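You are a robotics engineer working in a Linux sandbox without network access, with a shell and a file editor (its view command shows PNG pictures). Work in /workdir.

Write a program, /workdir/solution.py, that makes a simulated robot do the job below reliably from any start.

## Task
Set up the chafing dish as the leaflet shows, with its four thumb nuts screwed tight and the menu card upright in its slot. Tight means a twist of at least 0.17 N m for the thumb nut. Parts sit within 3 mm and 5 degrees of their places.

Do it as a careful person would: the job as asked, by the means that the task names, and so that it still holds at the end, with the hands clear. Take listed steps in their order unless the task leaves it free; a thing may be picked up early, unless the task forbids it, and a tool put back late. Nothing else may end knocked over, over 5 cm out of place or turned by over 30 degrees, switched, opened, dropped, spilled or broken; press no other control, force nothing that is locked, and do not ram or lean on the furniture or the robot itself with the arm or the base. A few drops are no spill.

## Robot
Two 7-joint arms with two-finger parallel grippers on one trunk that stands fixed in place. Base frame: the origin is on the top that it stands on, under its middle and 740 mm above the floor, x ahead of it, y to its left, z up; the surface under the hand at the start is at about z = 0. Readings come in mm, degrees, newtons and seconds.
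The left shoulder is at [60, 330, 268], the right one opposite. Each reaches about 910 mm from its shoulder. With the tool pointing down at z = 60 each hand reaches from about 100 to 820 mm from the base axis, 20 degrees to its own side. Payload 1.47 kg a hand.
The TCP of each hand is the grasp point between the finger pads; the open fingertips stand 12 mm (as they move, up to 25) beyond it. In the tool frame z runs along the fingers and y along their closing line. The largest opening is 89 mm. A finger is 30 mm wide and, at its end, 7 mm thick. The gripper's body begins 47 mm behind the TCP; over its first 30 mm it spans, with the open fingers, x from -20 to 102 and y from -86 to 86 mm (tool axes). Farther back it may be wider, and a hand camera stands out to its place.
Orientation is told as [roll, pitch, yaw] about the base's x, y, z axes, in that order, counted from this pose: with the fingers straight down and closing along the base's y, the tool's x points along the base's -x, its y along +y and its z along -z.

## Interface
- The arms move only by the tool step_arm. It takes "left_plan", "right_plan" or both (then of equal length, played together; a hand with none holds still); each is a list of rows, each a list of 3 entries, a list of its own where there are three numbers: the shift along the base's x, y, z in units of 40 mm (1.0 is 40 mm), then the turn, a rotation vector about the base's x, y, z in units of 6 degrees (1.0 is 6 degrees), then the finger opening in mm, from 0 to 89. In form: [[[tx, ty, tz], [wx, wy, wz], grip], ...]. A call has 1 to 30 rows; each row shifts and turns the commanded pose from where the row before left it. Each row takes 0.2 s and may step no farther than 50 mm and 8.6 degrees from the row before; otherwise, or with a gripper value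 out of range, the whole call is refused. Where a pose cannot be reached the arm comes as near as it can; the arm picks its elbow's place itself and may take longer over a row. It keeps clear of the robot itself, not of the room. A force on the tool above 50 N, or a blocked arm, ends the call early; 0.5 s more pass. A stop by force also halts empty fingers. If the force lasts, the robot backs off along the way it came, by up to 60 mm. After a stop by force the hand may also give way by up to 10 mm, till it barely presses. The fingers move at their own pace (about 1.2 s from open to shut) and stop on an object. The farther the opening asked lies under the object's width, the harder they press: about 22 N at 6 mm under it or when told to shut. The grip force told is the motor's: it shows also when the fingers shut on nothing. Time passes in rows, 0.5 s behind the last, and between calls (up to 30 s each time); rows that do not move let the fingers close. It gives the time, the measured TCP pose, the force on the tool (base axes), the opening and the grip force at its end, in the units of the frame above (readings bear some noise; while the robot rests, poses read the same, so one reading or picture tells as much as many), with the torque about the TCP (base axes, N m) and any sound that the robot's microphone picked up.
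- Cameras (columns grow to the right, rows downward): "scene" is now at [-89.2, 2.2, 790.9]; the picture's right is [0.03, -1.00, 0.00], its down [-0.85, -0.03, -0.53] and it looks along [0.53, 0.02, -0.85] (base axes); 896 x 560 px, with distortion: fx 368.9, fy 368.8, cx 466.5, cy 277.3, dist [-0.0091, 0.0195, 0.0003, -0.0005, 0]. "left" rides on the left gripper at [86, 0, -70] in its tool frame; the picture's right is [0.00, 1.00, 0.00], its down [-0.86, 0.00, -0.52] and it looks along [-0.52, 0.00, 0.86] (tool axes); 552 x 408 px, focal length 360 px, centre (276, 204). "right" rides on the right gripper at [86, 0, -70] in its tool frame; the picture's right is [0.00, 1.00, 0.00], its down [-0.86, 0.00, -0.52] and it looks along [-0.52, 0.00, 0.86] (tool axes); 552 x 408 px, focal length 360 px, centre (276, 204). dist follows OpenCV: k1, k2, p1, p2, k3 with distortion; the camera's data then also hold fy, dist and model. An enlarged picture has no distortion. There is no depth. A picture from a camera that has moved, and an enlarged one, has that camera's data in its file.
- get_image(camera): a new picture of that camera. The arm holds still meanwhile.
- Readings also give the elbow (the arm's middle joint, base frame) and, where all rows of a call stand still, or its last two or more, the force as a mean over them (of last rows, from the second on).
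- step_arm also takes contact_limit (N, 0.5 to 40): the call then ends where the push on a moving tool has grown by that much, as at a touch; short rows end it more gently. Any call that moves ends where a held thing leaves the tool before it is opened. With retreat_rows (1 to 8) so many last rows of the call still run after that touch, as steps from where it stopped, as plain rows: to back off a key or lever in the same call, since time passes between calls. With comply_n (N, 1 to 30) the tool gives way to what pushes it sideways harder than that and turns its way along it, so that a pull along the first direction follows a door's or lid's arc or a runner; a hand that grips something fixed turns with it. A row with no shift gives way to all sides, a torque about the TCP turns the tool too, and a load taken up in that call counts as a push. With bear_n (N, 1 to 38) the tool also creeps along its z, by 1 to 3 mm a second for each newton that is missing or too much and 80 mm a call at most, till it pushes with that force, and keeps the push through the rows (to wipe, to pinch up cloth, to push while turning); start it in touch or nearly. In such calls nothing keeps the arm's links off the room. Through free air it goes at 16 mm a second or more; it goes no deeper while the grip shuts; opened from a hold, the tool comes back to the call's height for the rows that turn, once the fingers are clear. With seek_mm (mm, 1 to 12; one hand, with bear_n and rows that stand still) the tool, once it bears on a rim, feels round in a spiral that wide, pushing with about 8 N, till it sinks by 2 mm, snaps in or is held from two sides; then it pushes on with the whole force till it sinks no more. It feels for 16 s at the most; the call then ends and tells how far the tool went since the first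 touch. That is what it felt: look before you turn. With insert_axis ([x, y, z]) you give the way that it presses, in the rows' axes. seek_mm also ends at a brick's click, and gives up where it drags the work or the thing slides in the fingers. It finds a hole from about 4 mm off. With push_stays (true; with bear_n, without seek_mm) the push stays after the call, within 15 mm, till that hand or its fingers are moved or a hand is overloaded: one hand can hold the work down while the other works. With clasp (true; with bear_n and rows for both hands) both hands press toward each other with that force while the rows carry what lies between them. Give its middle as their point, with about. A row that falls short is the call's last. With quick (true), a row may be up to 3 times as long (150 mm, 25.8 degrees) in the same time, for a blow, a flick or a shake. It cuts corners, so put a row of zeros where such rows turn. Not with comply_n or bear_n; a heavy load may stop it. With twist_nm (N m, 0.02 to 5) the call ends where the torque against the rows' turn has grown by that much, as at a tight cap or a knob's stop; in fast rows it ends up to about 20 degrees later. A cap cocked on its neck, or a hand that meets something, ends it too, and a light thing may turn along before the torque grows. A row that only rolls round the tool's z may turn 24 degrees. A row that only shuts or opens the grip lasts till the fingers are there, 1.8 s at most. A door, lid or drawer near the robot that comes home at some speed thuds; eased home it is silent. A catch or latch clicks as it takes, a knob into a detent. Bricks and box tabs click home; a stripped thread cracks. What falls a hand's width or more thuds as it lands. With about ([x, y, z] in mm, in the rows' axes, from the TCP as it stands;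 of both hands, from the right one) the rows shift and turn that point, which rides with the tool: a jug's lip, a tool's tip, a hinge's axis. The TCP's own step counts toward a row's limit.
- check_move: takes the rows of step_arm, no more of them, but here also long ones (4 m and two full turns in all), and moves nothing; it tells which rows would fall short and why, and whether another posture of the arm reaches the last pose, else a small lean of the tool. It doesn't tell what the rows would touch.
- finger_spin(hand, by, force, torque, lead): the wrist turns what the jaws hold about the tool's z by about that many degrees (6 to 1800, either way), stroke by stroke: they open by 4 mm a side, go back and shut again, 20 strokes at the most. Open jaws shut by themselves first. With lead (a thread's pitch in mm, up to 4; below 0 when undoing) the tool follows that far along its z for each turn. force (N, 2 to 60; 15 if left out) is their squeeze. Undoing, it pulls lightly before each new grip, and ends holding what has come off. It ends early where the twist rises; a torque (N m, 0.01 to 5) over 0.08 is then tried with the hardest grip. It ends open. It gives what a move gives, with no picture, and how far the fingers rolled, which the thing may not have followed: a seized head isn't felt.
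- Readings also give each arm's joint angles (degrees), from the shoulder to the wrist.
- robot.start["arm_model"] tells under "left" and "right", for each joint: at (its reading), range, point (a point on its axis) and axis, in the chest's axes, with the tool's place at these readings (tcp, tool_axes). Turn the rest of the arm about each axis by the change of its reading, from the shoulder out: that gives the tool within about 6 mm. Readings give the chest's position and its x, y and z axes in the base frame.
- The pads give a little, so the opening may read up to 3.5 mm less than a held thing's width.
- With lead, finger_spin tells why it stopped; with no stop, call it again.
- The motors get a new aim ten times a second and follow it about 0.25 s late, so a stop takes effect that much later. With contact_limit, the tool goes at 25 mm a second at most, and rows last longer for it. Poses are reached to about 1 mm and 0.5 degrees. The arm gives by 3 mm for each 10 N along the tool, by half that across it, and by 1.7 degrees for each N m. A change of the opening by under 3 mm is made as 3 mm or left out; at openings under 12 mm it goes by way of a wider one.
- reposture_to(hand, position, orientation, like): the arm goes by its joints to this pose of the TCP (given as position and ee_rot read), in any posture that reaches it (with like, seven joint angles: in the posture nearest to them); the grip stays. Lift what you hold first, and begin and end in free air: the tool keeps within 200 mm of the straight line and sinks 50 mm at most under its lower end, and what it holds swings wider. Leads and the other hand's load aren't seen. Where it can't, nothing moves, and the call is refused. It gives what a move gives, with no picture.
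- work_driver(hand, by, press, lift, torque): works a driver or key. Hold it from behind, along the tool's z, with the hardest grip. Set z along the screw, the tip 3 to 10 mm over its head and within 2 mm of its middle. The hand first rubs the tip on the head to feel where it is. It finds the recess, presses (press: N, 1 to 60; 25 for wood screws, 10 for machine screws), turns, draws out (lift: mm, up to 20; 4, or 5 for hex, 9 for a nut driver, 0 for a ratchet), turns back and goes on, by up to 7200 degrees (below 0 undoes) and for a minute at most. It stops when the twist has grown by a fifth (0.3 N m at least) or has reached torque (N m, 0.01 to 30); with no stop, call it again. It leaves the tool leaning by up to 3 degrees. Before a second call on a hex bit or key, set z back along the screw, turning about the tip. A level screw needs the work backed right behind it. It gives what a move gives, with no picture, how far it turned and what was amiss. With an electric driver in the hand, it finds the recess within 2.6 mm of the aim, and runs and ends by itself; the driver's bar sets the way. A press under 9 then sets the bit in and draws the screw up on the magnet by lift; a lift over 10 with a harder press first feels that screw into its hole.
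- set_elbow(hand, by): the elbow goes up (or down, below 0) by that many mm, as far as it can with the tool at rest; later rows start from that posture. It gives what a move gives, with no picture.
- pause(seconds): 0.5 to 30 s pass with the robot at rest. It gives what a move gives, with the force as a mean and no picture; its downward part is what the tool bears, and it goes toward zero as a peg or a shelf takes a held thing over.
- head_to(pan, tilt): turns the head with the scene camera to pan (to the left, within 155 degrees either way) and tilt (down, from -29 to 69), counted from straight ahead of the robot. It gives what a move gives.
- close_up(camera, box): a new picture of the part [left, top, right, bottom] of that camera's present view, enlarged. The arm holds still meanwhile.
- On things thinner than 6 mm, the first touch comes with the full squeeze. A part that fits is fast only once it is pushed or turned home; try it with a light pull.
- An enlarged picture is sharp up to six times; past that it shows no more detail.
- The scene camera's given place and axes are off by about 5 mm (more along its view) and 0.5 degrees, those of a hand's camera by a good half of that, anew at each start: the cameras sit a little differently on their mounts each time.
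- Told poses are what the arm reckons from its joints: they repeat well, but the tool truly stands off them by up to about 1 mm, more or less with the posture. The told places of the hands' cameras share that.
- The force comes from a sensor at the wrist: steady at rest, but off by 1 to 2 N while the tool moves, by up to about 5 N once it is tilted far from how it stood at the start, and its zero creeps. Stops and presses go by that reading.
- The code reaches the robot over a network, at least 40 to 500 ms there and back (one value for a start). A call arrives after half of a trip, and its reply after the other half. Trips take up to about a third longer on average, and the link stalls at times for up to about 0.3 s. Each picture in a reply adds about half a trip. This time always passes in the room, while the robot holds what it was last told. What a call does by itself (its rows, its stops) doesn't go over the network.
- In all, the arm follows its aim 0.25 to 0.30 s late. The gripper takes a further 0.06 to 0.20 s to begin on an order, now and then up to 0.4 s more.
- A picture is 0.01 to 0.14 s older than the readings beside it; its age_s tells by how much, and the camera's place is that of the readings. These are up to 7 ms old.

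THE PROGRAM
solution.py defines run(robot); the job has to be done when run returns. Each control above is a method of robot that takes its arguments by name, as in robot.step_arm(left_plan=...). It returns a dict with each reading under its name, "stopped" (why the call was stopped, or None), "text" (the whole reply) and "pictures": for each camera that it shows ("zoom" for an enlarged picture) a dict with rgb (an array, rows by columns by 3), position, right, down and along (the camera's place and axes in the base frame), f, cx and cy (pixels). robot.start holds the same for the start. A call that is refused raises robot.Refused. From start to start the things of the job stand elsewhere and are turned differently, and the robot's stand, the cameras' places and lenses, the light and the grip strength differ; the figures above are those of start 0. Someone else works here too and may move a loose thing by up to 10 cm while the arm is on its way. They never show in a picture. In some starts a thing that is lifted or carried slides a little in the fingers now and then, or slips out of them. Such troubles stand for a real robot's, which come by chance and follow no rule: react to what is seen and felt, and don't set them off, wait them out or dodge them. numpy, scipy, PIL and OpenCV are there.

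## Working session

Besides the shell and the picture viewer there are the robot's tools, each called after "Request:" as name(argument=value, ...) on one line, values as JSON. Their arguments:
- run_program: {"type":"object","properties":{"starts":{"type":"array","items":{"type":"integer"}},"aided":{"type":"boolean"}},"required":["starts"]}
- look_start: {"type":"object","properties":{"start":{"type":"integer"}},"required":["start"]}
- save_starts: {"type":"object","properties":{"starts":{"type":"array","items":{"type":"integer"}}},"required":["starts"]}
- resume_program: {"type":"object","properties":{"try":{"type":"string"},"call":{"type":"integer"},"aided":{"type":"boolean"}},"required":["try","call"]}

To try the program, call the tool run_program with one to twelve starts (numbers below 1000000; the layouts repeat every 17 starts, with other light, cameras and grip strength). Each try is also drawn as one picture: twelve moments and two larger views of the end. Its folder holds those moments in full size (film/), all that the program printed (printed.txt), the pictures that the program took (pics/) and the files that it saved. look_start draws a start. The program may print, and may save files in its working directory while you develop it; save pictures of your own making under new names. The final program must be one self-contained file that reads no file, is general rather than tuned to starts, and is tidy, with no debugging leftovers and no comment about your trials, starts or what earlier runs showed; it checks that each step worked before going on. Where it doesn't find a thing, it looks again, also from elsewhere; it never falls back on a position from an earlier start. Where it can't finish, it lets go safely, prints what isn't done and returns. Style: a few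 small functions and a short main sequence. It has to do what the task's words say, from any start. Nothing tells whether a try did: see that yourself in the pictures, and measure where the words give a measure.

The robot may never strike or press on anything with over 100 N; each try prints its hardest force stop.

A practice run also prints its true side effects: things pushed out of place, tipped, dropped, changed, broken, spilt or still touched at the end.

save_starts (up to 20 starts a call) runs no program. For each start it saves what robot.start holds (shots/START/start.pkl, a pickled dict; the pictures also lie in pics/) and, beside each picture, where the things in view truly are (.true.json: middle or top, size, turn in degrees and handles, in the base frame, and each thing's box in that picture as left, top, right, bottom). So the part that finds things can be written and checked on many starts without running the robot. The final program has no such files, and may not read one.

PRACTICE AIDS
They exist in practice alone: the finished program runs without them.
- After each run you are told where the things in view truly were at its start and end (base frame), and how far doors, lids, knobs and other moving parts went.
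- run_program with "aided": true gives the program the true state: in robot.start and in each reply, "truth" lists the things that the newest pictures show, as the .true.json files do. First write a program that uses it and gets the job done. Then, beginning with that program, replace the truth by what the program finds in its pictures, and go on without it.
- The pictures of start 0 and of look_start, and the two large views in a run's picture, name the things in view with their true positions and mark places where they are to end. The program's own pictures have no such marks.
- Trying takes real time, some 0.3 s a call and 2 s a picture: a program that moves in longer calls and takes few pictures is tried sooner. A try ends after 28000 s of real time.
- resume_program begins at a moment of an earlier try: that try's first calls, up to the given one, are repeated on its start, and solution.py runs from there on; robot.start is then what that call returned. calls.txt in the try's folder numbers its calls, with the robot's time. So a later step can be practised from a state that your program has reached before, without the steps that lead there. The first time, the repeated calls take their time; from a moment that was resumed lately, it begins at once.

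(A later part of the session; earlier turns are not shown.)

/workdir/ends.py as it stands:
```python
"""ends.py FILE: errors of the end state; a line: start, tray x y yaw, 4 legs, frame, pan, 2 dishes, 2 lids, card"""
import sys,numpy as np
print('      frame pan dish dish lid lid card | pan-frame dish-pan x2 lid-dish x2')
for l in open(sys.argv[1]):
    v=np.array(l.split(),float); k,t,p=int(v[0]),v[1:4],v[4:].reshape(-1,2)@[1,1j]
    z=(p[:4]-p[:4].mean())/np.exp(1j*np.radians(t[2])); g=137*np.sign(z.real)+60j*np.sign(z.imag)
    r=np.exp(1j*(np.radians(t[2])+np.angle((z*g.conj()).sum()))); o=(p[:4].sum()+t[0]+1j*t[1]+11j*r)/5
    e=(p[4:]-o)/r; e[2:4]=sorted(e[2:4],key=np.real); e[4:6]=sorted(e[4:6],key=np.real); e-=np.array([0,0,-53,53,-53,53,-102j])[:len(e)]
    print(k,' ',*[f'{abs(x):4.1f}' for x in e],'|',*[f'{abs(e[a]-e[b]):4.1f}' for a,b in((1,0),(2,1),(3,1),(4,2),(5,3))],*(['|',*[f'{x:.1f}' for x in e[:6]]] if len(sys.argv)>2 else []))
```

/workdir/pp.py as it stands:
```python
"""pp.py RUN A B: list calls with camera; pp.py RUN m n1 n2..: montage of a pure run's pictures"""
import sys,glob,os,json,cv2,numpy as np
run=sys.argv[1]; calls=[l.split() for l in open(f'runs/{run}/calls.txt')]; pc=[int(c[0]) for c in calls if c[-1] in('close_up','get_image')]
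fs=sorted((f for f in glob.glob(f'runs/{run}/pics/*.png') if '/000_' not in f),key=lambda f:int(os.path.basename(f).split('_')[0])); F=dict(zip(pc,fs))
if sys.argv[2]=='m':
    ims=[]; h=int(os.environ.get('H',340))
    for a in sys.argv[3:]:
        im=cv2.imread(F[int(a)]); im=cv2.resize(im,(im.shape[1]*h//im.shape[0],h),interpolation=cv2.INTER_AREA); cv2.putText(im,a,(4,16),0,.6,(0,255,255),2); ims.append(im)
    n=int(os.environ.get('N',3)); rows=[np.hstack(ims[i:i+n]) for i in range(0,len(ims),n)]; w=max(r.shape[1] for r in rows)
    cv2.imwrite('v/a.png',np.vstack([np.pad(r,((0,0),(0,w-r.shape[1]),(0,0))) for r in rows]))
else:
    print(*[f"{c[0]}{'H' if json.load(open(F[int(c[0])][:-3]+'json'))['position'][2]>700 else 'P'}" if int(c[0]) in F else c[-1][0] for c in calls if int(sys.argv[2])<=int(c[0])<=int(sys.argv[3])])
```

Request:
run_program(starts=[306,307,308,309,310,311,312,313,314,315,316,317])

```text
start 306: the program ran to its end; ended at 1611 s after 681 calls; force stops 0; side effects: none; picture: runs/057_start306/film.png
truly, at the start (base frame, mm): burner tray middle [525.0, -119.0, 17.0], turned 138.0 degrees; square leg middle [771.0, -76.0, 66.0], turned 144.0 degrees; square leg middle [731.0, -46.0, 66.0], turned 144.0 degrees; square leg middle [690.0, -17.0, 66.0], turned 144.0 degrees; square leg middle [650.0, 12.0, 66.0], turned 144.0 degrees; fuel can middle [405.0, 251.0, 21.0], turned 129.0 degrees; fuel can middle [367.0, 343.0, 21.0], turned 127.0 degrees; pan frame middle [891.0, -307.0, 6.0], turned 139.0 degrees; water pan middle [684.0, -392.0, 35.0], turned 133.0 degrees; food dish middle [288.0, 21.0, 32.0], turned -149.0 degrees; dish lid middle [384.0, 120.0, 16.0], turned -129.0 degrees; food dish middle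 [148.0, 149.0, 32.0], turned -139.0 degrees; dish lid middle [268.0, 235.0, 16.0], turned -139.0 degrees; menu card middle [573.0, 68.0, 33.0], turned 144.0 degrees; thumb nut middle [526.0, 179.0, 10.0], turned 131.0 degrees; thumb nut middle [485.0, 224.0, 10.0], turned 153.0 degrees
truly, at the end (base frame, mm): burner tray middle [524.0, -118.0, 17.0], turned 138.0 degrees; square leg middle [375.0, -79.0, 73.0], turned 46.0 degrees; square leg middle [578.0, -263.0, 73.0], turned 136.0 degrees; square leg middle [456.0, 10.0, 73.0], turned 136.0 degrees; square leg middle [659.0, -174.0, 73.0], turned 136.0 degrees; fuel can middle [557.0, -163.0, 33.0], turned 132.0 degrees; fuel can middle [476.0, -90.0, 33.0], turned 129.0 degrees; pan frame middle [517.0, -125.0, 118.0], turned 138.0 degrees; water pan middle [517.0, -127.0, 116.0], turned 138.0 degrees; food dish middle [554.0, -163.0, 117.0], turned 138.0 degrees; dish lid middle [476.0, -90.0, 157.0], turned 138.0 degrees; food dish middle [476.0, -92.0, 117.0], turned -42.0 degrees; dish lid middle [556.0, -162.0, 157.0], turned 138.0 degrees; menu card middle [585.0, -51.0, 40.0], turned 138.0 degrees; thumb nut middle [456.0, 10.0, 134.0], turned 125.0 degrees; thumb nut middle [375.0, -79.0, 134.0], turned 151.0 degrees

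start 307: the program ran to its end; ended at 1528 s after 687 calls; force stops 0; side effects: none; picture: runs/057_start307/film.png
truly, at the start (base frame, mm): burner tray middle [567.0, 108.0, 17.0], turned 88.0 degrees; square leg middle [734.0, -37.0, 66.0], turned 95.0 degrees; square leg middle [730.0, 13.0, 66.0], turned 95.0 degrees; square leg middle [726.0, 63.0, 66.0], turned 95.0 degrees; square leg middle [722.0, 113.0, 66.0], turned 95.0 degrees; fuel can middle [759.0, 442.0, 21.0], turned 99.0 degrees; pan frame middle [691.0, -251.0, 6.0], turned 90.0 degrees; water pan middle [480.0, -203.0, 35.0], turned 89.0 degrees; food dish middle [474.0, 360.0, 32.0], turned -167.0 degrees; dish lid middle [606.0, 357.0, 16.0], turned -180.0 degrees; food dish middle [416.0, 528.0, 32.0], turned -175.0 degrees; dish lid middle [587.0, 540.0, 16.0], turned -169.0 degrees; menu card middle [714.0, 207.0, 33.0], turned 95.0 degrees; thumb nut middle [762.0, 309.0, 10.0], turned 80.0 degrees; thumb nut middle [687.0, 419.0, 10.0], turned 79.0 degrees; thumb nut middle [712.0, 319.0, 10.0], turned 99.0 degrees
truly, at the end (base frame, mm): burner tray middle [527.0, 110.0, 17.0], turned 89.0 degrees; square leg middle [453.0, -25.0, 73.0], turned 87.0 degrees; square leg middle [460.0, 249.0, 73.0], turned 177.0 degrees; square leg middle [573.0, -28.0, 73.0], turned 87.0 degrees; square leg middle [579.0, 246.0, 73.0], turned 87.0 degrees; fuel can middle [516.0, 55.0, 33.0], turned 98.0 degrees; pan frame middle [517.0, 111.0, 118.0], turned 89.0 degrees; water pan middle [516.0, 112.0, 116.0], turned 89.0 degrees; food dish middle [516.0, 58.0, 117.0], turned -90.0 degrees; dish lid middle [516.0, 57.0, 157.0], turned 90.0 degrees; food dish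 middle [518.0, 163.0, 117.0], turned 88.0 degrees; dish lid middle [518.0, 163.0, 157.0], turned -91.0 degrees; menu card middle [618.0, 107.0, 40.0], turned 89.0 degrees; thumb nut middle [460.0, 249.0, 134.0], turned 73.0 degrees; thumb nut middle [579.0, 246.0, 134.0], turned 66.0 degrees; thumb nut middle [573.0, -28.0, 134.0], turned 88.0 degrees
Trying again: the thumb nut is not where it should be

start 308: the program ran to its end; ended at 1840 s after 735 calls; force stops 0; side effects: none; picture: runs/057_start308/film.png
truly, at the start (base frame, mm): burner tray middle [522.0, -91.0, 17.0], turned 134.0 degrees; square leg middle [757.0, -60.0, 66.0], turned 140.0 degrees; square leg middle [718.0, -28.0, 66.0], turned 141.0 degrees; square leg middle [707.0, 5.0, 62.0], turned 141.0 degrees; square leg middle [657.0, 22.0, 63.0], turned 141.0 degrees; fuel can middle [434.0, 264.0, 21.0], turned 153.0 degrees; fuel can middle [378.0, 324.0, 21.0], turned 136.0 degrees; pan frame middle [909.0, -268.0, 6.0], turned 134.0 degrees; water pan middle [695.0, -391.0, 35.0], turned 143.0 degrees; food dish middle [282.0, 28.0, 32.0], turned -136.0 degrees; dish lid middle [371.0, 109.0, 16.0], turned -140.0 degrees; food dish middle [146.0, 154.0, 32.0], turned -145.0 degrees; dish lid middle [263.0, 255.0, 16.0], turned -125.0 degrees; menu card middle [568.0, 99.0, 32.0], turned 141.0 degrees; thumb nut middle [527.0, 177.0, 10.0], turned 139.0 degrees; thumb nut middle [487.0, 220.0, 10.0], turned 125.0 degrees
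truly, at the end (base frame, mm): burner tray middle [495.0, -118.0, 17.0], turned 135.0 degrees; square leg middle [348.0, -71.0, 73.0], turned -137.0 degrees; square leg middle [433.0, 14.0, 73.0], turned 133.0 degrees; square leg middle [540.0, -266.0, 73.0], turned 133.0 degrees; square leg middle [626.0, -181.0, 73.0], turned 133.0 degrees; fuel can middle [525.0, -165.0, 33.0], turned 153.0 degrees; fuel can middle [449.0, -87.0, 33.0], turned 136.0 degrees; pan frame middle [486.0, -124.0, 118.0], turned 135.0 degrees; water pan middle [485.0, -124.0, 116.0], turned 134.0 degrees; food dish middle [523.0, -162.0, 117.0], turned 135.0 degrees; dish lid middle [523.0, -164.0, 157.0], turned 135.0 degrees; food dish middle [449.0, -87.0, 117.0], turned -45.0 degrees; dish lid middle [448.0, -87.0, 157.0], turned -45.0 degrees; menu card middle [560.0, -54.0, 40.0], turned 135.0 degrees; thumb nut middle [433.0, 14.0, 134.0], turned 133.0 degrees; thumb nut middle [348.0, -71.0, 134.0], turned 119.0 degrees
Trying again: the leg is not where it should be

start 309: the program ran to its end; ended at 1825 s after 727 calls; force stops 0; side effects: none; picture: runs/057_start309/film.png
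truly, at the start (base frame, mm): burner tray middle [524.0, -118.0, 17.0], turned 132.0 degrees; square leg middle [739.0, -83.0, 66.0], turned 141.0 degrees; square leg middle [701.0, -52.0, 66.0], turned 141.0 degrees; square leg middle [662.0, -20.0, 66.0], turned 141.0 degrees; square leg middle [623.0, 11.0, 66.0], turned 141.0 degrees; fuel can middle [443.0, 268.0, 21.0], turned 149.0 degrees; fuel can middle [330.0, 352.0, 21.0], turned 117.0 degrees; pan frame middle [858.0, -268.0, 6.0], turned 139.0 degrees; water pan middle [692.0, -432.0, 35.0], turned 134.0 degrees; food dish middle [269.0, -11.0, 32.0], turned -120.0 degrees; dish lid middle [375.0, 93.0, 16.0], turned -138.0 degrees; food dish middle [144.0, 151.0, 32.0], turned -154.0 degrees; dish lid middle [272.0, 240.0, 16.0], turned -137.0 degrees; menu card middle [549.0, 71.0, 33.0], turned 141.0 degrees; thumb nut middle [551.0, 193.0, 10.0], turned 144.0 degrees; thumb nut middle [511.0, 217.0, 10.0], turned 124.0 degrees
truly, at the end (base frame, mm): burner tray middle [504.0, -172.0, 17.0], turned 131.0 degrees; square leg middle [360.0, -115.0, 73.0], turned -140.0 degrees; square leg middle [451.0, -36.0, 73.0], turned 129.0 degrees; square leg middle [540.0, -322.0, 73.0], turned 129.0 degrees; square leg middle [631.0, -243.0, 73.0], turned 129.0 degrees; fuel can middle [531.0, -220.0, 33.0], turned 176.0 degrees; fuel can middle [459.0, -137.0, 33.0], turned 113.0 degrees; pan frame middle [496.0, -180.0, 118.0], turned 131.0 degrees; water pan middle [496.0, -180.0, 116.0], turned 131.0 degrees; food dish middle [530.0, -219.0, 117.0], turned -48.0 degrees; dish lid middle [532.0, -218.0, 157.0], turned 132.0 degrees; food dish middle [462.0, -139.0, 117.0], turned -48.0 degrees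; dish lid middle [462.0, -138.0, 157.0], turned 132.0 degrees; menu card middle [572.0, -111.0, 40.0], turned 131.0 degrees; thumb nut middle [451.0, -36.0, 134.0], turned 124.0 degrees; thumb nut middle [360.0, -115.0, 134.0], turned 116.0 degrees
Trying again: the burner tray is not where it should be
Trying again: the right hand was stopped: stopped in row 2 (right hand): the force on the tool changed by as much as was asked; the commanded pose now lies on the row's line, as far along as the tool got

start 310: the program ran to its end; ended at 1792 s after 750 calls; force stops 0; side effects: none; picture: runs/057_start310/film.png
truly, at the start (base frame, mm): burner tray middle [556.0, -86.0, 17.0], turned 139.0 degrees; square leg middle [755.0, -72.0, 66.0], turned 135.0 degrees; square leg middle [720.0, -36.0, 66.0], turned 135.0 degrees; square leg middle [685.0, -1.0, 66.0], turned 135.0 degrees; square leg middle [650.0, 35.0, 66.0], turned 135.0 degrees; fuel can middle [424.0, 253.0, 21.0], turned 137.0 degrees; fuel can middle [337.0, 365.0, 21.0], turned 148.0 degrees; pan frame middle [880.0, -277.0, 6.0], turned 135.0 degrees; water pan middle [709.0, -426.0, 35.0], turned 141.0 degrees; food dish middle [285.0, 22.0, 32.0], turned -144.0 degrees; dish lid middle [386.0, 113.0, 16.0], turned -130.0 degrees; food dish middle [117.0, 115.0, 32.0], turned -96.0 degrees; dish lid middle [248.0, 247.0, 16.0], turned -131.0 degrees; menu card middle [583.0, 102.0, 33.0], turned 135.0 degrees; thumb nut middle [544.0, 198.0, 10.0], turned 143.0 degrees; thumb nut middle [486.0, 217.0, 10.0], turned 132.0 degrees
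truly, at the end (base frame, mm): burner tray middle [531.0, -114.0, 17.0], turned 139.0 degrees; square leg middle [381.0, -79.0, 73.0], turned 47.0 degrees; square leg middle [667.0, -166.0, 73.0], turned 137.0 degrees; square leg middle [459.0, 12.0, 73.0], turned 137.0 degrees; square leg middle [589.0, -257.0, 73.0], turned 137.0 degrees; fuel can middle [565.0, -158.0, 33.0], turned 141.0 degrees; fuel can middle [483.0, -87.0, 33.0], turned 153.0 degrees; pan frame middle [524.0, -122.0, 118.0], turned 140.0 degrees; water pan middle [523.0, -122.0, 116.0], turned 140.0 degrees; food dish middle [563.0, -156.0, 117.0], turned 139.0 degrees; dish lid middle [563.0, -156.0, 157.0], turned 139.0 degrees; food dish middle [482.0, -87.0, 117.0], turned 139.0 degrees; dish lid middle [484.0, -88.0, 157.0], turned 139.0 degrees; menu card middle [591.0, -45.0, 40.0], turned 139.0 degrees; thumb nut middle [459.0, 12.0, 134.0], turned 141.0 degrees; thumb nut middle [381.0, -79.0, 134.0], turned 109.0 degrees

start 311: the program ran to its end; ended at 1735 s after 713 calls; force stops 0; side effects: none; picture: runs/057_start311/film.png
truly, at the start (base frame, mm): burner tray middle [543.0, 113.0, 17.0], turned 91.0 degrees; square leg middle [732.0, -47.0, 66.0], turned 91.0 degrees; square leg middle [732.0, 3.0, 66.0], turned 91.0 degrees; square leg middle [731.0, 53.0, 66.0], turned 91.0 degrees; square leg middle [730.0, 103.0, 66.0], turned 91.0 degrees; fuel can middle [751.0, 449.0, 21.0], turned 85.0 degrees; pan frame middle [674.0, -273.0, 6.0], turned 93.0 degrees; water pan middle [476.0, -209.0, 35.0], turned 90.0 degrees; food dish middle [470.0, 366.0, 32.0], turned -180.0 degrees; dish lid middle [601.0, 365.0, 16.0], turned 173.0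 degrees; food dish middle [432.0, 527.0, 32.0], turned 177.0 degrees; dish lid middle [563.0, 560.0, 16.0], turned 179.0 degrees; menu card middle [729.0, 198.0, 33.0], turned 91.0 degrees; thumb nut middle [767.0, 320.0, 10.0], turned 88.0 degrees; thumb nut middle [780.0, 370.0, 10.0], turned 93.0 degrees; thumb nut middle [711.0, 301.0, 10.0], turned 102.0 degrees
truly, at the end (base frame, mm): burner tray middle [543.0, 113.0, 17.0], turned 91.0 degrees; square leg middle [474.0, -25.0, 73.0], turned 89.0 degrees; square leg middle [469.0, 248.0, 73.0], turned -1.0 degrees; square leg middle [594.0, -23.0, 73.0], turned 89.0 degrees; square leg middle [589.0, 251.0, 73.0], turned 91.0 degrees; fuel can middle [530.0, 167.0, 33.0], turned 87.0 degrees; pan frame middle [532.0, 113.0, 118.0], turned 91.0 degrees; water pan middle [531.0, 114.0, 116.0], turned 91.0 degrees; food dish middle [533.0, 60.0, 117.0], turned 91.0 degrees; dish lid middle [531.0, 166.0, 157.0], turned 91.0 degrees; food dish middle [530.0, 165.0, 117.0], turned 91.0 degrees; dish lid middle [532.0, 60.0, 157.0], turned 91.0 degrees; menu card middle [634.0, 114.0, 40.0], turned 91.0 degrees; thumb nut middle [469.0, 248.0, 134.0], turned 80.0 degrees; thumb nut middle [474.0, -25.0, 134.0], turned 85.0 degrees; thumb nut middle [589.0, 251.0, 134.0], turned 98.0 degrees
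Trying again: the thumb nut is not where it should be

start 312: the program ran to its end; ended at 2357 s after 884 calls; force stops 0; side effects: none; picture: runs/057_start312/film.png
truly, at the start (base frame, mm): burner tray middle [539.0, -94.0, 17.0], turned 133.0 degrees; square leg middle [750.0, -101.0, 66.0], turned 126.0 degrees; square leg middle [720.0, -60.0, 66.0], turned 126.0 degrees; square leg middle [691.0, -20.0, 66.0], turned 126.0 degrees; square leg middle [661.0, 20.0, 66.0], turned 126.0 degrees; fuel can middle [421.0, 266.0, 21.0], turned 160.0 degrees; fuel can middle [350.0, 326.0, 21.0], turned 116.0 degrees; pan frame middle [870.0, -260.0, 6.0], turned 133.0 degrees; water pan middle [695.0, -374.0, 35.0], turned 136.0 degrees; food dish middle [291.0, 8.0, 32.0], turned -141.0 degrees; dish lid middle [384.0, 120.0, 16.0], turned -141.0 degrees; food dish middle [122.0, 78.0, 32.0], turned -135.0 degrees; dish lid middle [224.0, 260.0, 16.0], turned -156.0 degrees; menu card middle [605.0, 97.0, 33.0], turned 126.0 degrees; thumb nut middle [547.0, 185.0, 10.0], turned 153.0 degrees; thumb nut middle [511.0, 230.0, 10.0], turned 117.0 degrees
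truly, at the end (base frame, mm): burner tray middle [539.0, -94.0, 17.0], turned 133.0 degrees; square leg middle [393.0, -43.0, 73.0], turned 41.0 degrees; square leg middle [480.0, 40.0, 73.0], turned 42.0 degrees; square leg middle [668.0, -160.0, 73.0], turned 132.0 degrees; square leg middle [581.0, -242.0, 73.0], turned 131.0 degrees; fuel can middle [569.0, -141.0, 33.0], turned 158.0 degrees; fuel can middle [493.0, -62.0, 33.0], turned 115.0 degrees; pan frame middle [531.0, -101.0, 118.0], turned 134.0 degrees; water pan middle [531.0, -102.0, 116.0], turned 134.0 degrees; food dish middle [567.0, -140.0, 117.0], turned 134.0 degrees; dish lid middle [567.0, -140.0, 157.0], turned 133.0 degrees; food dish middle [493.0, -64.0, 117.0], turned -47.0 degrees; dish lid middle [494.0, -64.0, 157.0], turned 133.0 degrees; menu card middle [605.0, -32.0, 40.0], turned 133.0 degrees; thumb nut middle [480.0, 40.0, 134.0], turned 142.0 degrees; thumb nut middle [393.0, -43.0, 134.0], turned -83.0 degrees
Trying again: the pan frame has slipped
Trying again: the thumb nut has slipped
Trying again: no thumb nut can be brought to its place
Trying again: the dish lid has slipped

start 313: the program ran to its end; ended at 2339 s after 1026 calls; force stops 0; side effects: none; picture: runs/057_start313/film.png
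truly, at the start (base frame, mm): burner tray middle [531.0, -95.0, 17.0], turned 136.0 degrees; square leg middle [772.0, -41.0, 66.0], turned 135.0 degrees; square leg middle [737.0, -5.0, 66.0], turned 135.0 degrees; square leg middle [702.0, 30.0, 66.0], turned 135.0 degrees; square leg middle [667.0, 66.0, 66.0], turned 135.0 degrees; fuel can middle [403.0, 254.0, 21.0], turned 138.0 degrees; fuel can middle [341.0, 304.0, 21.0], turned 129.0 degrees; pan frame middle [874.0, -317.0, 6.0], turned 137.0 degrees; water pan middle [697.0, -437.0, 35.0], turned 133.0 degrees; food dish middle [284.0, 10.0, 32.0], turned -138.0 degrees; dish lid middle [392.0, 113.0, 16.0], turned -133.0 degrees; food dish middle [114.0, 79.0, 32.0], turned -138.0 degrees; dish lid middle [231.0, 222.0, 16.0], turned -144.0 degrees; menu card middle [600.0, 133.0, 33.0], turned 135.0 degrees; thumb nut middle [538.0, 104.0, 10.0], turned 156.0 degrees; thumb nut middle [536.0, 198.0, 10.0], turned 154.0 degrees
truly, at the end (base frame, mm): burner tray middle [531.0, -95.0, 17.0], turned 136.0 degrees; square leg middle [383.0, -52.0, 73.0], turned 44.0 degrees; square leg middle [664.0, -154.0, 73.0], turned 135.0 degrees; square leg middle [581.0, -241.0, 73.0], turned 135.0 degrees; square leg middle [466.0, 35.0, 73.0], turned 134.0 degrees; fuel can middle [564.0, -142.0, 33.0], turned 139.0 degrees; fuel can middle [484.0, -66.0, 33.0], turned 131.0 degrees; pan frame middle [525.0, -104.0, 118.0], turned 136.0 degrees; water pan middle [523.0, -103.0, 116.0], turned 136.0 degrees; food dish middle [561.0, -139.0, 117.0], turned 136.0 degrees; dish lid middle [484.0, -67.0, 157.0], turned -44.0 degrees; food dish middle [485.0, -67.0, 117.0], turned -44.0 degrees; dish lid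 middle [562.0, -140.0, 157.0], turned 136.0 degrees; menu card middle [594.0, -30.0, 40.0], turned 136.0 degrees; thumb nut middle [466.0, 35.0, 134.0], turned 146.0 degrees; thumb nut middle [383.0, -52.0, 134.0], turned 100.0 degrees
Trying again: the pan frame has slipped
Trying again: the thumb nut has slipped
Trying again: the thumb nut has slipped
Trying again: the thumb nut is not where it should be
Trying again: the thumb nut is not where it should be
Trying again: the left hand was stopped: stopped in row 2 (left hand): the force on the tool changed by as much as was asked; the commanded pose now lies on the row's line, as far along as the tool got
Trying again: the left hand was stopped: stopped in row 2 (left hand): the force on the tool changed by as much as was asked; the commanded pose now lies on the row's line, as far along as the tool got
Trying again: the dish lid has slipped

start 314: the program ran to its end; ended at 1802 s after 710 calls; force stops 0; side effects: none; picture: runs/057_start314/film.png
truly, at the start (base frame, mm): burner tray middle [566.0, -86.0, 17.0], turned 140.0 degrees; square leg middle [767.0, -67.0, 66.0], turned 135.0 degrees; square leg middle [732.0, -32.0, 66.0], turned 135.0 degrees; square leg middle [697.0, 4.0, 66.0], turned 135.0 degrees; square leg middle [661.0, 39.0, 66.0], turned 135.0 degrees; fuel can middle [402.0, 227.0, 21.0], turned 135.0 degrees; fuel can middle [334.0, 356.0, 21.0], turned 111.0 degrees; pan frame middle [866.0, -264.0, 6.0], turned 138.0 degrees; water pan middle [727.0, -404.0, 35.0], turned 134.0 degrees; food dish middle [284.0, -8.0, 32.0], turned -141.0 degrees; dish lid middle [364.0, 99.0, 16.0], turned -132.0 degrees; food dish middle [122.0, 113.0, 32.0],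 turned -158.0 degrees; dish lid middle [218.0, 254.0, 16.0], turned -151.0 degrees; menu card middle [594.0, 106.0, 33.0], turned 135.0 degrees; thumb nut middle [553.0, 190.0, 10.0], turned 131.0 degrees; thumb nut middle [505.0, 217.0, 10.0], turned 126.0 degrees
truly, at the end (base frame, mm): burner tray middle [539.0, -116.0, 17.0], turned 140.0 degrees; square leg middle [388.0, -83.0, 73.0], turned 48.0 degrees; square leg middle [676.0, -165.0, 73.0], turned 139.0 degrees; square leg middle [465.0, 9.0, 73.0], turned 138.0 degrees; square leg middle [600.0, -258.0, 73.0], turned 139.0 degrees; fuel can middle [575.0, -159.0, 33.0], turned 142.0 degrees; fuel can middle [491.0, -90.0, 33.0], turned 117.0 degrees; pan frame middle [532.0, -124.0, 118.0], turned 141.0 degrees; water pan middle [532.0, -123.0, 116.0], turned 141.0 degrees; food dish middle [572.0, -157.0, 117.0], turned 141.0 degrees; dish lid middle [574.0, -157.0, 157.0], turned 141.0 degrees; food dish middle [491.0, -90.0, 117.0], turned 141.0 degrees; dish lid middle [491.0, -88.0, 157.0], turned 141.0 degrees; menu card middle [598.0, -46.0, 40.0], turned 140.0 degrees; thumb nut middle [388.0, -83.0, 134.0], turned 117.0 degrees; thumb nut middle [465.0, 9.0, 134.0], turned 111.0 degrees
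Trying again: the pan frame has slipped

start 315: the program ran to its end; ended at 1641 s after 686 calls; force stops 0; side effects: none; picture: runs/057_start315/film.png
truly, at the start (base frame, mm): burner tray middle [528.0, -102.0, 17.0], turned 128.0 degrees; square leg middle [759.0, -58.0, 66.0], turned 131.0 degrees; square leg middle [726.0, -20.0, 66.0], turned 131.0 degrees; square leg middle [694.0, 17.0, 66.0], turned 131.0 degrees; square leg middle [661.0, 55.0, 66.0], turned 131.0 degrees; fuel can middle [438.0, 278.0, 21.0], turned 126.0 degrees; fuel can middle [298.0, 343.0, 21.0], turned 174.0 degrees; pan frame middle [890.0, -272.0, 6.0], turned 138.0 degrees; water pan middle [714.0, -397.0, 35.0], turned 138.0 degrees; food dish middle [275.0, 17.0, 32.0], turned -133.0 degrees; dish lid middle [388.0, 115.0, 16.0], turned -135.0 degrees; food dish middle [95.0, 70.0, 32.0], turned -138.0 degrees; dish lid middle [225.0, 212.0, 16.0], turned -143.0 degrees; menu card middle [599.0, 127.0, 33.0], turned 131.0 degrees; thumb nut middle [527.0, 188.0, 10.0], turned 146.0 degrees; thumb nut middle [487.0, 232.0, 10.0], turned 157.0 degrees
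truly, at the end (base frame, mm): burner tray middle [528.0, -102.0, 17.0], turned 128.0 degrees; square leg middle [388.0, -38.0, 73.0], turned -144.0 degrees; square leg middle [556.0, -254.0, 73.0], turned 128.0 degrees; square leg middle [483.0, 37.0, 73.0], turned 126.0 degrees; square leg middle [651.0, -180.0, 73.0], turned 127.0 degrees; fuel can middle [554.0, -152.0, 33.0], turned 120.0 degrees; fuel can middle [485.0, -66.0, 33.0], turned -178.0 degrees; pan frame middle [521.0, -108.0, 118.0], turned 128.0 degrees; water pan middle [519.0, -107.0, 116.0], turned 128.0 degrees; food dish middle [551.0, -150.0, 117.0], turned -51.0 degrees; dish lid middle [485.0, -66.0, 157.0], turned -52.0 degrees; food dish middle [485.0, -67.0, 117.0], turned -52.0 degrees; dish lid middle [551.0, -150.0, 157.0], turned 128.0 degrees; menu card middle [600.0, -45.0, 40.0], turned 128.0 degrees; thumb nut middle [483.0, 37.0, 134.0], turned 129.0 degrees; thumb nut middle [388.0, -38.0, 134.0], turned 146.0 degrees

start 316: the program ran to its end; ended at 931 s after 456 calls; force stops 0; side effects: none; picture: runs/057_start316/film.png
truly, at the start (base frame, mm): burner tray middle [573.0, -90.0, 17.0], turned 135.0 degrees; square leg middle [788.0, -50.0, 66.0], turned 142.0 degrees; square leg middle [749.0, -19.0, 66.0], turned 142.0 degrees; square leg middle [710.0, 12.0, 66.0], turned 142.0 degrees; square leg middle [671.0, 43.0, 66.0], turned 142.0 degrees; fuel can middle [432.0, 260.0, 21.0], turned 133.0 degrees; fuel can middle [358.0, 349.0, 21.0], turned 140.0 degrees; pan frame middle [903.0, -290.0, 6.0], turned 136.0 degrees; water pan middle [723.0, -409.0, 35.0], turned 135.0 degrees; food dish middle [298.0, -7.0, 32.0], turned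 -129.0 degrees; dish lid middle [406.0, 105.0, 16.0], turned -143.0 degrees; food dish middle [151.0, 120.0, 32.0], turned -151.0 degrees; dish lid middle [285.0, 237.0, 16.0], turned -141.0 degrees; menu card middle [596.0, 102.0, 33.0], turned 142.0 degrees; thumb nut middle [529.0, 200.0, 10.0], turned 146.0 degrees; thumb nut middle [487.0, 226.0, 10.0], turned 138.0 degrees
truly, at the end (base frame, mm): burner tray middle [522.0, -184.0, 17.0], turned 132.0 degrees; square leg middle [378.0, -129.0, 73.0], turned 42.0 degrees; square leg middle [468.0, -49.0, 73.0], turned -138.0 degrees; square leg middle [563.0, -334.0, 73.0], turned 132.0 degrees; square leg middle [651.0, -253.0, 73.0], turned 132.0 degrees; fuel can middle [550.0, -231.0, 33.0], turned 131.0 degrees; fuel can middle [478.0, -150.0, 33.0], turned 137.0 degrees; pan frame middle [491.0, -229.0, 86.0], turned 94.0 degrees; water pan middle [679.0, -434.0, 35.0], turned 136.0 degrees; food dish middle [298.0, -7.0, 32.0], turned -129.0 degrees; dish lid middle [406.0, 105.0, 16.0], turned -143.0 degrees; food dish middle [151.0, 120.0, 32.0], turned -151.0 degrees; dish lid middle [285.0, 237.0, 16.0], turned -141.0 degrees; menu card middle [596.0, 102.0, 33.0], turned 142.0 degrees; thumb nut middle [529.0, 200.0, 10.0], turned 146.0 degrees; thumb nut middle [487.0, 226.0, 10.0], turned 138.0 degrees
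Trying again: the pan frame has slipped
Trying again: the burner tray is not where it should be
Trying again: the burner tray is not where it should be
Trying again: the burner tray is not where it should be
Trying again: the burner tray is not where it should be
Trying again: the burner tray is not where it should be
Trying again: the burner tray is not where it should be
Trying again: the pan frame can't be brought into its seat
Trying again: the pan frame has slipped
Trying again: the burner tray can't be found
Trying again: the burner tray can't be found
Trying again: the burner tray can't be found
Trying again: the burner tray can't be found
Giving up: the pan frame doesn't get into its place
Not in place: leg, pan frame, thumb nut, thumb nut, thumb nut, thumb nut, water pan, food dish, food dish, dish lid, dish lid, menu card

start 317: the program ran to its end; ended at 1936 s after 820 calls; force stops 0; side effects: none; picture: runs/057_start317/film.png
truly, at the start (base frame, mm): burner tray middle [539.0, -98.0, 17.0], turned 134.0 degrees; square leg middle [747.0, -74.0, 66.0], turned 133.0 degrees; square leg middle [713.0, -37.0, 66.0], turned 133.0 degrees; square leg middle [679.0, 0.0, 66.0], turned 133.0 degrees; square leg middle [645.0, 37.0, 66.0], turned 133.0 degrees; fuel can middle [398.0, 247.0, 21.0], turned 144.0 degrees; fuel can middle [365.0, 353.0, 21.0], turned 134.0 degrees; pan frame middle [887.0, -310.0, 6.0], turned 131.0 degrees; water pan middle [716.0, -428.0, 35.0], turned 134.0 degrees; food dish middle [269.0, -7.0, 32.0], turned -131.0 degrees; dish lid middle [374.0, 101.0, 16.0], turned -146.0 degrees; food dish middle [131.0, 132.0, 32.0], turned -151.0 degrees; dish lid middle [248.0, 208.0, 16.0], turned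 -135.0 degrees; menu card middle [581.0, 107.0, 33.0], turned 133.0 degrees; thumb nut middle [529.0, 198.0, 10.0], turned 143.0 degrees; thumb nut middle [480.0, 239.0, 10.0], turned 127.0 degrees
truly, at the end (base frame, mm): burner tray middle [539.0, -98.0, 17.0], turned 134.0 degrees; square leg middle [393.0, -48.0, 73.0], turned 132.0 degrees; square leg middle [582.0, -246.0, 73.0], turned 132.0 degrees; square leg middle [480.0, 35.0, 73.0], turned 132.0 degrees; square leg middle [669.0, -163.0, 73.0], turned 132.0 degrees; fuel can middle [570.0, -145.0, 33.0], turned 143.0 degrees; fuel can middle [494.0, -66.0, 33.0], turned 133.0 degrees; pan frame middle [532.0, -106.0, 118.0], turned 133.0 degrees; water pan middle [531.0, -106.0, 116.0], turned 134.0 degrees; food dish middle [567.0, -144.0, 117.0], turned 134.0 degrees; dish lid middle [567.0, -145.0, 157.0], turned 134.0 degrees; food dish middle [493.0, -68.0, 117.0], turned -46.0 degrees; dish lid middle [493.0, -69.0, 157.0], turned 134.0 degrees; menu card middle [605.0, -35.0, 40.0], turned 134.0 degrees; thumb nut middle [480.0, 35.0, 134.0], turned 133.0 degrees; thumb nut middle [393.0, -48.0, 134.0], turned 121.0 degrees
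Trying again: the pan frame has slipped
Trying again: the water pan has prised the fingers apart and needs a new grip
Trying again: the food dish has slipped
```

```bash
cd /workdir && export OMP_NUM_THREADS=1 && rm -rf src_057 && cp -r src src_057 && cat > e057.txt <<'EOF'
306 524 -118 138 375 -79 578 -263 456 10 659 -174 517 -125 517 -127 554 -163 476 -92 476 -90 556 -162 585 -51
307 527 110 89 453 -25 460 249 573 -28 579 246 517 111 516 112 516 58 518 163 516 57 518 163 618 107
308 495 -118 135 348 -71 433 14 540 -266 626 -181 486 -124 485 -124 523 -162 449 -87 523 -164 448 -87 560 -54
309 504 -172 131 360 -115 451 -36 540 -322 631 -243 496 -180 496 -180 530 -219 462 -139 532 -218 462 -138 572 -111
310 531 -114 139 381 -79 667 -166 459 12 589 -257 524 -122 523 -122 563 -156 482 -87 563 -156 484 -88 591 -45
311 543 113 91 474 -25 469 248 594 -23 589 251 532 113 531 114 533 60 530 165 531 166 532 60 634 114
312 539 -94 133 393 -43 480 40 668 -160 581 -242 531 -101 531 -102 567 -140 493 -64 567 -140 494 -64 605 -32
313 531 -95 136 383 -52 664 -154 581 -241 466 35 525 -104 523 -103 561 -139 485 -67 484 -67 562 -140 594 -30
314 539 -116 140 388 -83 676 -165 465 9 600 -258 532 -124 532 -123 572 -157 491 -90 574 -157 491 -88 598 -46
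315 528 -102 128 388 -38 556 -254 483 37 651 -180 521 -108 519 -107 551 -150 485 -67 485 -66 551 -150 600 -45
317 539 -98 134 393 -48 582 -246 480 35 669 -163 532 -106 531 -106 567 -144 493 -68 567 -145 493 -69 605 -35
EOF
python ends.py e057.txt v; python pp.py 057_start316 1 456
```

```text
      frame pan dish dish lid lid card | pan-frame dish-pan x2 lid-dish x2
306    1.4  0.6  2.4  2.0  0.2  1.9  0.5 |  2.0  2.3  1.8  2.2  2.0 | 0.9-1.1j -0.4+0.4j 1.0+2.2j 0.4+2.0j 0.2+0.1j 1.8+0.5j
307    1.0  1.6  1.2  0.7  1.2  0.7  1.0 |  1.4  1.6  2.1  1.0  0.0 | 0.6-0.8j 1.5+0.2j 0.6-1.1j -0.4-0.5j -0.4-1.1j -0.4-0.5j
308    2.1  2.7  2.0  1.4  1.1  2.0  0.7 |  1.0  0.8  1.4  2.0  1.0 | 2.0-0.8j 2.7-0.1j 1.9-0.4j 1.3-0.5j 0.5+1.0j 2.0+0.2j
309    1.1  1.1  0.3  1.2  2.0  1.6  1.2 |  0.0  1.3  1.3  2.2  1.0 | -1.0+0.3j -1.0+0.3j 0.2+0.2j -0.8-1.0j -0.3-2.0j -0.0-1.6j
310    0.5  1.1  1.5  2.0  1.5  0.3  0.7 |  1.0  0.5  0.9  0.0  2.2 | 0.3-0.4j 1.0+0.3j 1.5+0.1j 2.0+0.3j 1.5+0.1j -0.2-0.2j
311    0.5  1.4  0.5  1.0  0.6  0.5  0.8 |  1.4  1.4  2.0  1.0  1.4 | 0.2-0.4j 1.3+0.6j 0.2-0.4j -0.7+0.6j 0.2+0.6j 0.2-0.4j
312    0.5  0.8  0.1  1.8  0.1  1.3  0.7 |  1.0  0.7  1.7  0.0  1.0 | -0.0-0.5j -0.8+0.2j -0.1+0.1j -0.1+1.7j -0.1+0.1j -0.7+1.0j
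313    1.8  0.5  1.0  0.6  0.5  1.3  0.8 |  2.2  0.7  0.7  1.4  1.0 | -1.8-0.3j 0.3+0.3j 1.0+0.1j -0.3+0.5j -0.4+0.2j 0.4+1.2j
314    0.4  1.3  1.5  0.6  1.4  2.6  0.9 |  1.0  0.9  0.7  2.0  2.0 | 0.3-0.1j 1.0-0.9j 1.5-0.1j 0.6-0.2j -0.1-1.4j 1.9-1.8j
315    1.7  1.8  1.2  1.9  1.2  2.1  1.2 |  2.2  1.3  2.4  0.0  1.0 | -0.4-1.7j 1.7-0.7j 1.1+0.4j 1.1+1.6j 1.1+0.4j 1.9+1.0j
317    1.1  0.5  0.6  1.6  1.3  2.3  0.2 |  1.0  0.7  1.4  1.0  1.0 | -1.0-0.4j -0.3+0.3j 0.3+0.5j 0.4+1.6j -0.4+1.2j -0.3+2.3j
s s h 4H r r s r r s 11H 12H 13H 14H 15H 16H r 18P r 20P r r 23P r 25P r r s 29H 30H r r 33P r 35P r r 38P r r 41P r r s r r 47P r 49P r 51P r r 54P r s 57H 58H 59H 60H 61H 62H 63H 64H r s 67P s 69P s s 72P s r r r 77P 78P 79H s 81P 82P 83H s s s s s s s s s 93P 94H r s 97H r s 100P s 102P s s 105P s r 108P 109P 110H s 112P 113P 114H s s s s s s s 122P 123H r s 126H r s 129P s 131P s s 134P s r r 138P 139P 140H s 142P 143P 144H s s s s s 150P 151H r s 154H r s 157P s 159P s s 162P s r r r 167P 168P 169H s 171P 172P 173H s s s s s 179P 180H r s 183H r s 186P s 188P s s 191P s r r r 196P 197P 198H s 200P 201P 202H s s s s s s s s 211P 212H r s 215H r s 218P s 220P s s 223P s r r r 228P 229P 230H s 232P 233P 234H s s s s s s s 242P 243H r r s 247H r 249P r s 252P s 254P s s s s s s s s r 264P r r 267P r s 270P s 272P s s s s s s s s r 282P r s 285H 286H 287H r 289P r s 292P s 294P s s 297P s r r s r s 304H 305H r r 308P r r r 312P r r s 316H 317H r r 320P r 322P r r 325P r s r 329P r s 332P s 334P s s 337P s r r r r r r r r r r r r r r 353P 354H s s 357P 358H r 360P 361H s s 364P 365H r 367P 368H s s 371P 372H r 374P 375H s s 378P 379H r 381P 382H s s 385P 386H r 388P 389H s s 392P 393H s r r r r r r r r s r r r r s 409H 410H r r 413P r 415P r r 418P r s 421H 422H r r 425P r 427P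 r r 430P r s 433H 434H r r 437P r 439P r r 442P r s 445H 446H r r 449P r 451P r r 454P r s
```

View /workdir/runs/057_start316/film.png

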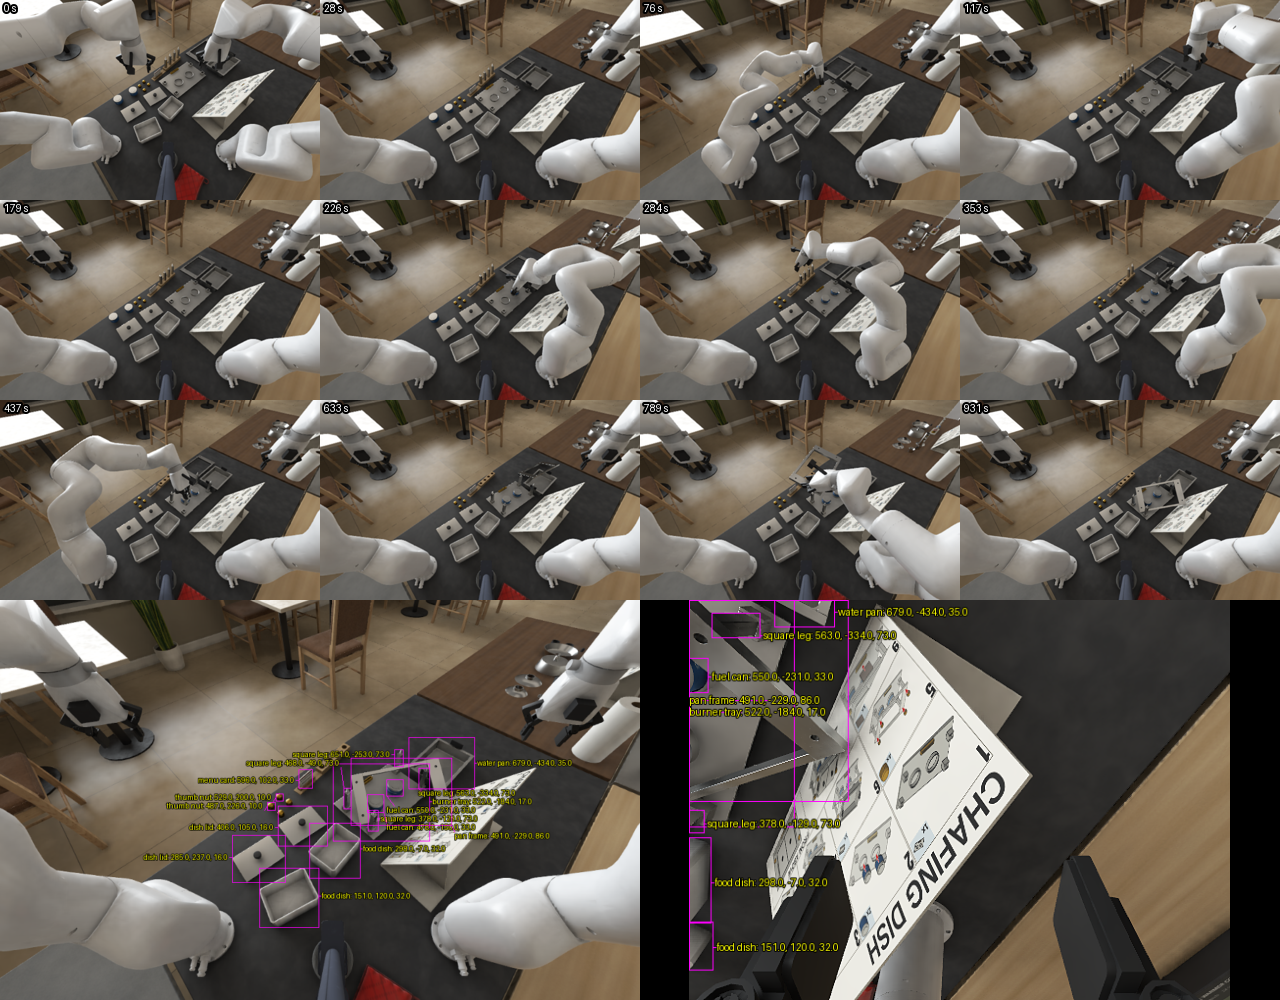

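```bash
cd /workdir; N=3 H=360 python pp.py 057_start316 m 285 304 316 353 354 357 358 393 409
```

```text
(no output)
```

View /workdir/v/a.png

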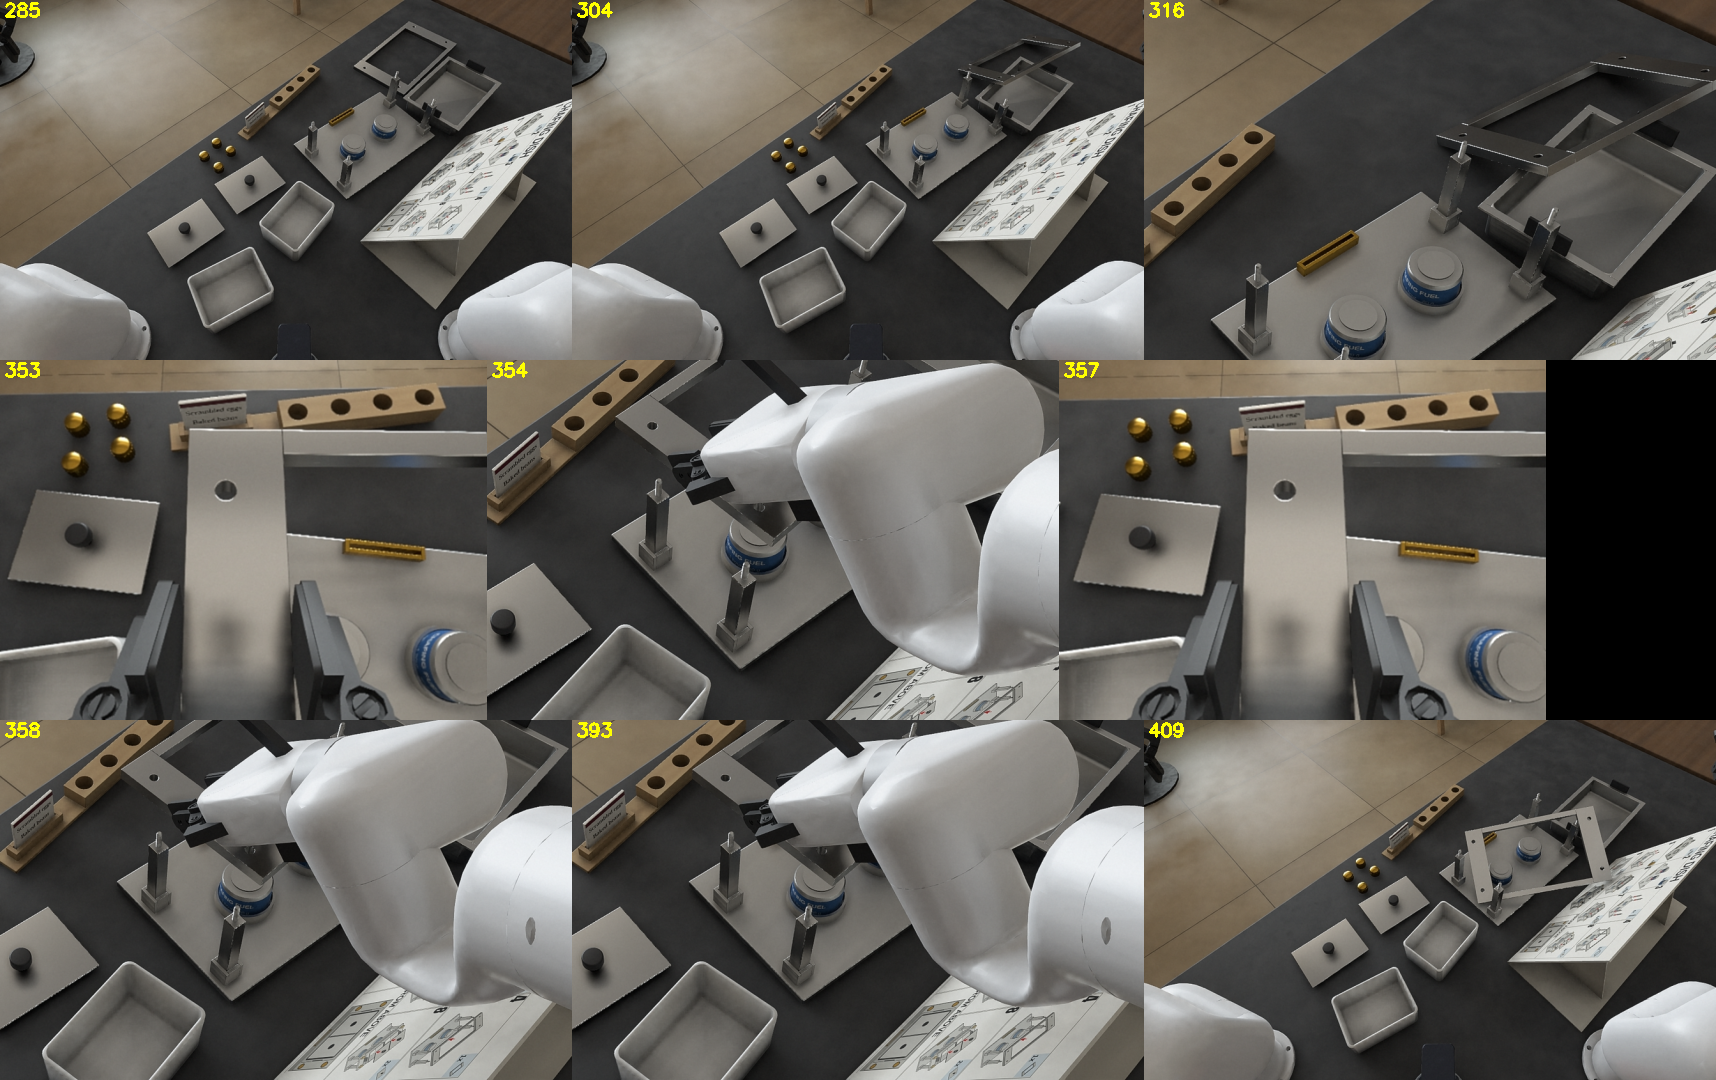

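```bash
cd /workdir && export OMP_NUM_THREADS=1 && (timeout 550 python rp3.py 057_start316 366 297 > /tmp/rp316.txt 2>&1; wc -l /tmp/rp316.txt; awk '$1>=285' /tmp/rp316.txt | cut -c1-190 | head -70)
```

```text
205 /tmp/rp316.txt
Trying again: the fuel can is not where it should be
   skip 78
   skip 81
   skip 82
   skip 93
   skip 100
   skip 102
   skip 105
   skip 108
   skip 109
   skip 114
   skip 126
   skip 138
   skip 139
   skip 144
   skip 154
   skip 167
   skip 168
   skip 173
Trying again: the fuel can can't be found
   skip 186
   skip 188
   skip 191
   skip 196
   skip 197
   skip 200
   skip 201
   skip 211
   skip 215
   skip 228
   skip 229
   skip 234
   skip 247
   skip 264
   skip 267
   skip 270
   skip 272
   skip 282
285 # 285 scene asked [247. 239. 471. 379.] recorded [183. 139.] 549
   skip 286
   skip 287
289 # 289 tool off (836.4 -348.5 246.8|-179.8 -30.9 -0.1) (427.7 256.1 185.8|-180.0 -16.1 -120.0)
292 # 292 left asked [  3.   0. 549. 404.] recorded [140.  79.] 412
292 # 292 tool off (773.3 -261.1 129.7|-179.6 -24.1 47.3) (433.3 256.1 185.8|180.0 -16.1 -60.0)
294 # 294 left asked [  3.   0. 549. 404.] recorded [36. 27.] 516
294 # 294 tool off (771.7 -260.6 50.7|179.7 -23.9 48.2) (433.3 265.8 185.8|180.0 -16.1 60.0)
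294 == MAKE fuel can [430. 261.  20.] 3 NONE truth None 1s
Trying again: the fuel can can't be found
   skip 297
305 # 305 scene asked [417. 209. 641. 349.] recorded [515. 122.] 267
305    fit burner tray 1 FAIL q0.18 n87 (531.7 -184.8 -0.0|0.0 -0.0 134.3) d [-6.9 -7.4 -0. ] [0.  0.  0.5]  0.1s
   skip 308
   skip 312
316 # 316 scene asked [419. 210. 667. 364.] recorded [439. 152.] 224
316    detect burner tray [ 409.  669. -307.  -47.] ['(526.5 -188.8 0.0|0.0 0.0 127.8)'] 1.2s
316    detect fuel can [  30 1050 -600  680] [] 0.6s
316 == PLACES fuel can lost [430. 261.  20.] [[445, 259, 10], [375, 236, 10], [371, 350, 10], [336, 323, 70], [312, 328, 10], [704, -2, 140], [721, 2, 10], [634, -111, 10], [859, -2, 10], [6
317 # 317 scene asked [250. 236. 474. 376.] recorded [443. 154.] 224
320 # 320 left asked [  3.   0. 549. 404.] recorded [10.  0.] 535
320 # 320 tool off (648.2 -285.2 248.2|180.0 -1.1 -120.0) (441.8 253.8 175.8|-180.0 -16.1 -120.0)
322 # 322 tool off (683.4 -244.0 257.1|-180.0 -15.8 -60.0) (447.4 253.8 175.8|180.0 -16.1 -60.0)
325 # 325 tool off (682.8 -224.7 257.0|-179.8 -16.0 59.9) (447.4 263.6 175.8|180.0 -16.1 60.0)
325 == MAKE fuel can [445. 259.  10.] 3 NONE truth None 1s
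   skip 329
   skip 332
   skip 334
   skip 337
   skip 353
354 # 354 scene asked [254. 260. 478. 400.] recorded [416. 208.] 224
357 # 357 tool off (443.1 -84.7 232.5|179.9 -47.9 43.4) (372.0 231.5 175.8|-180.0 -16.1 -120.0)
```

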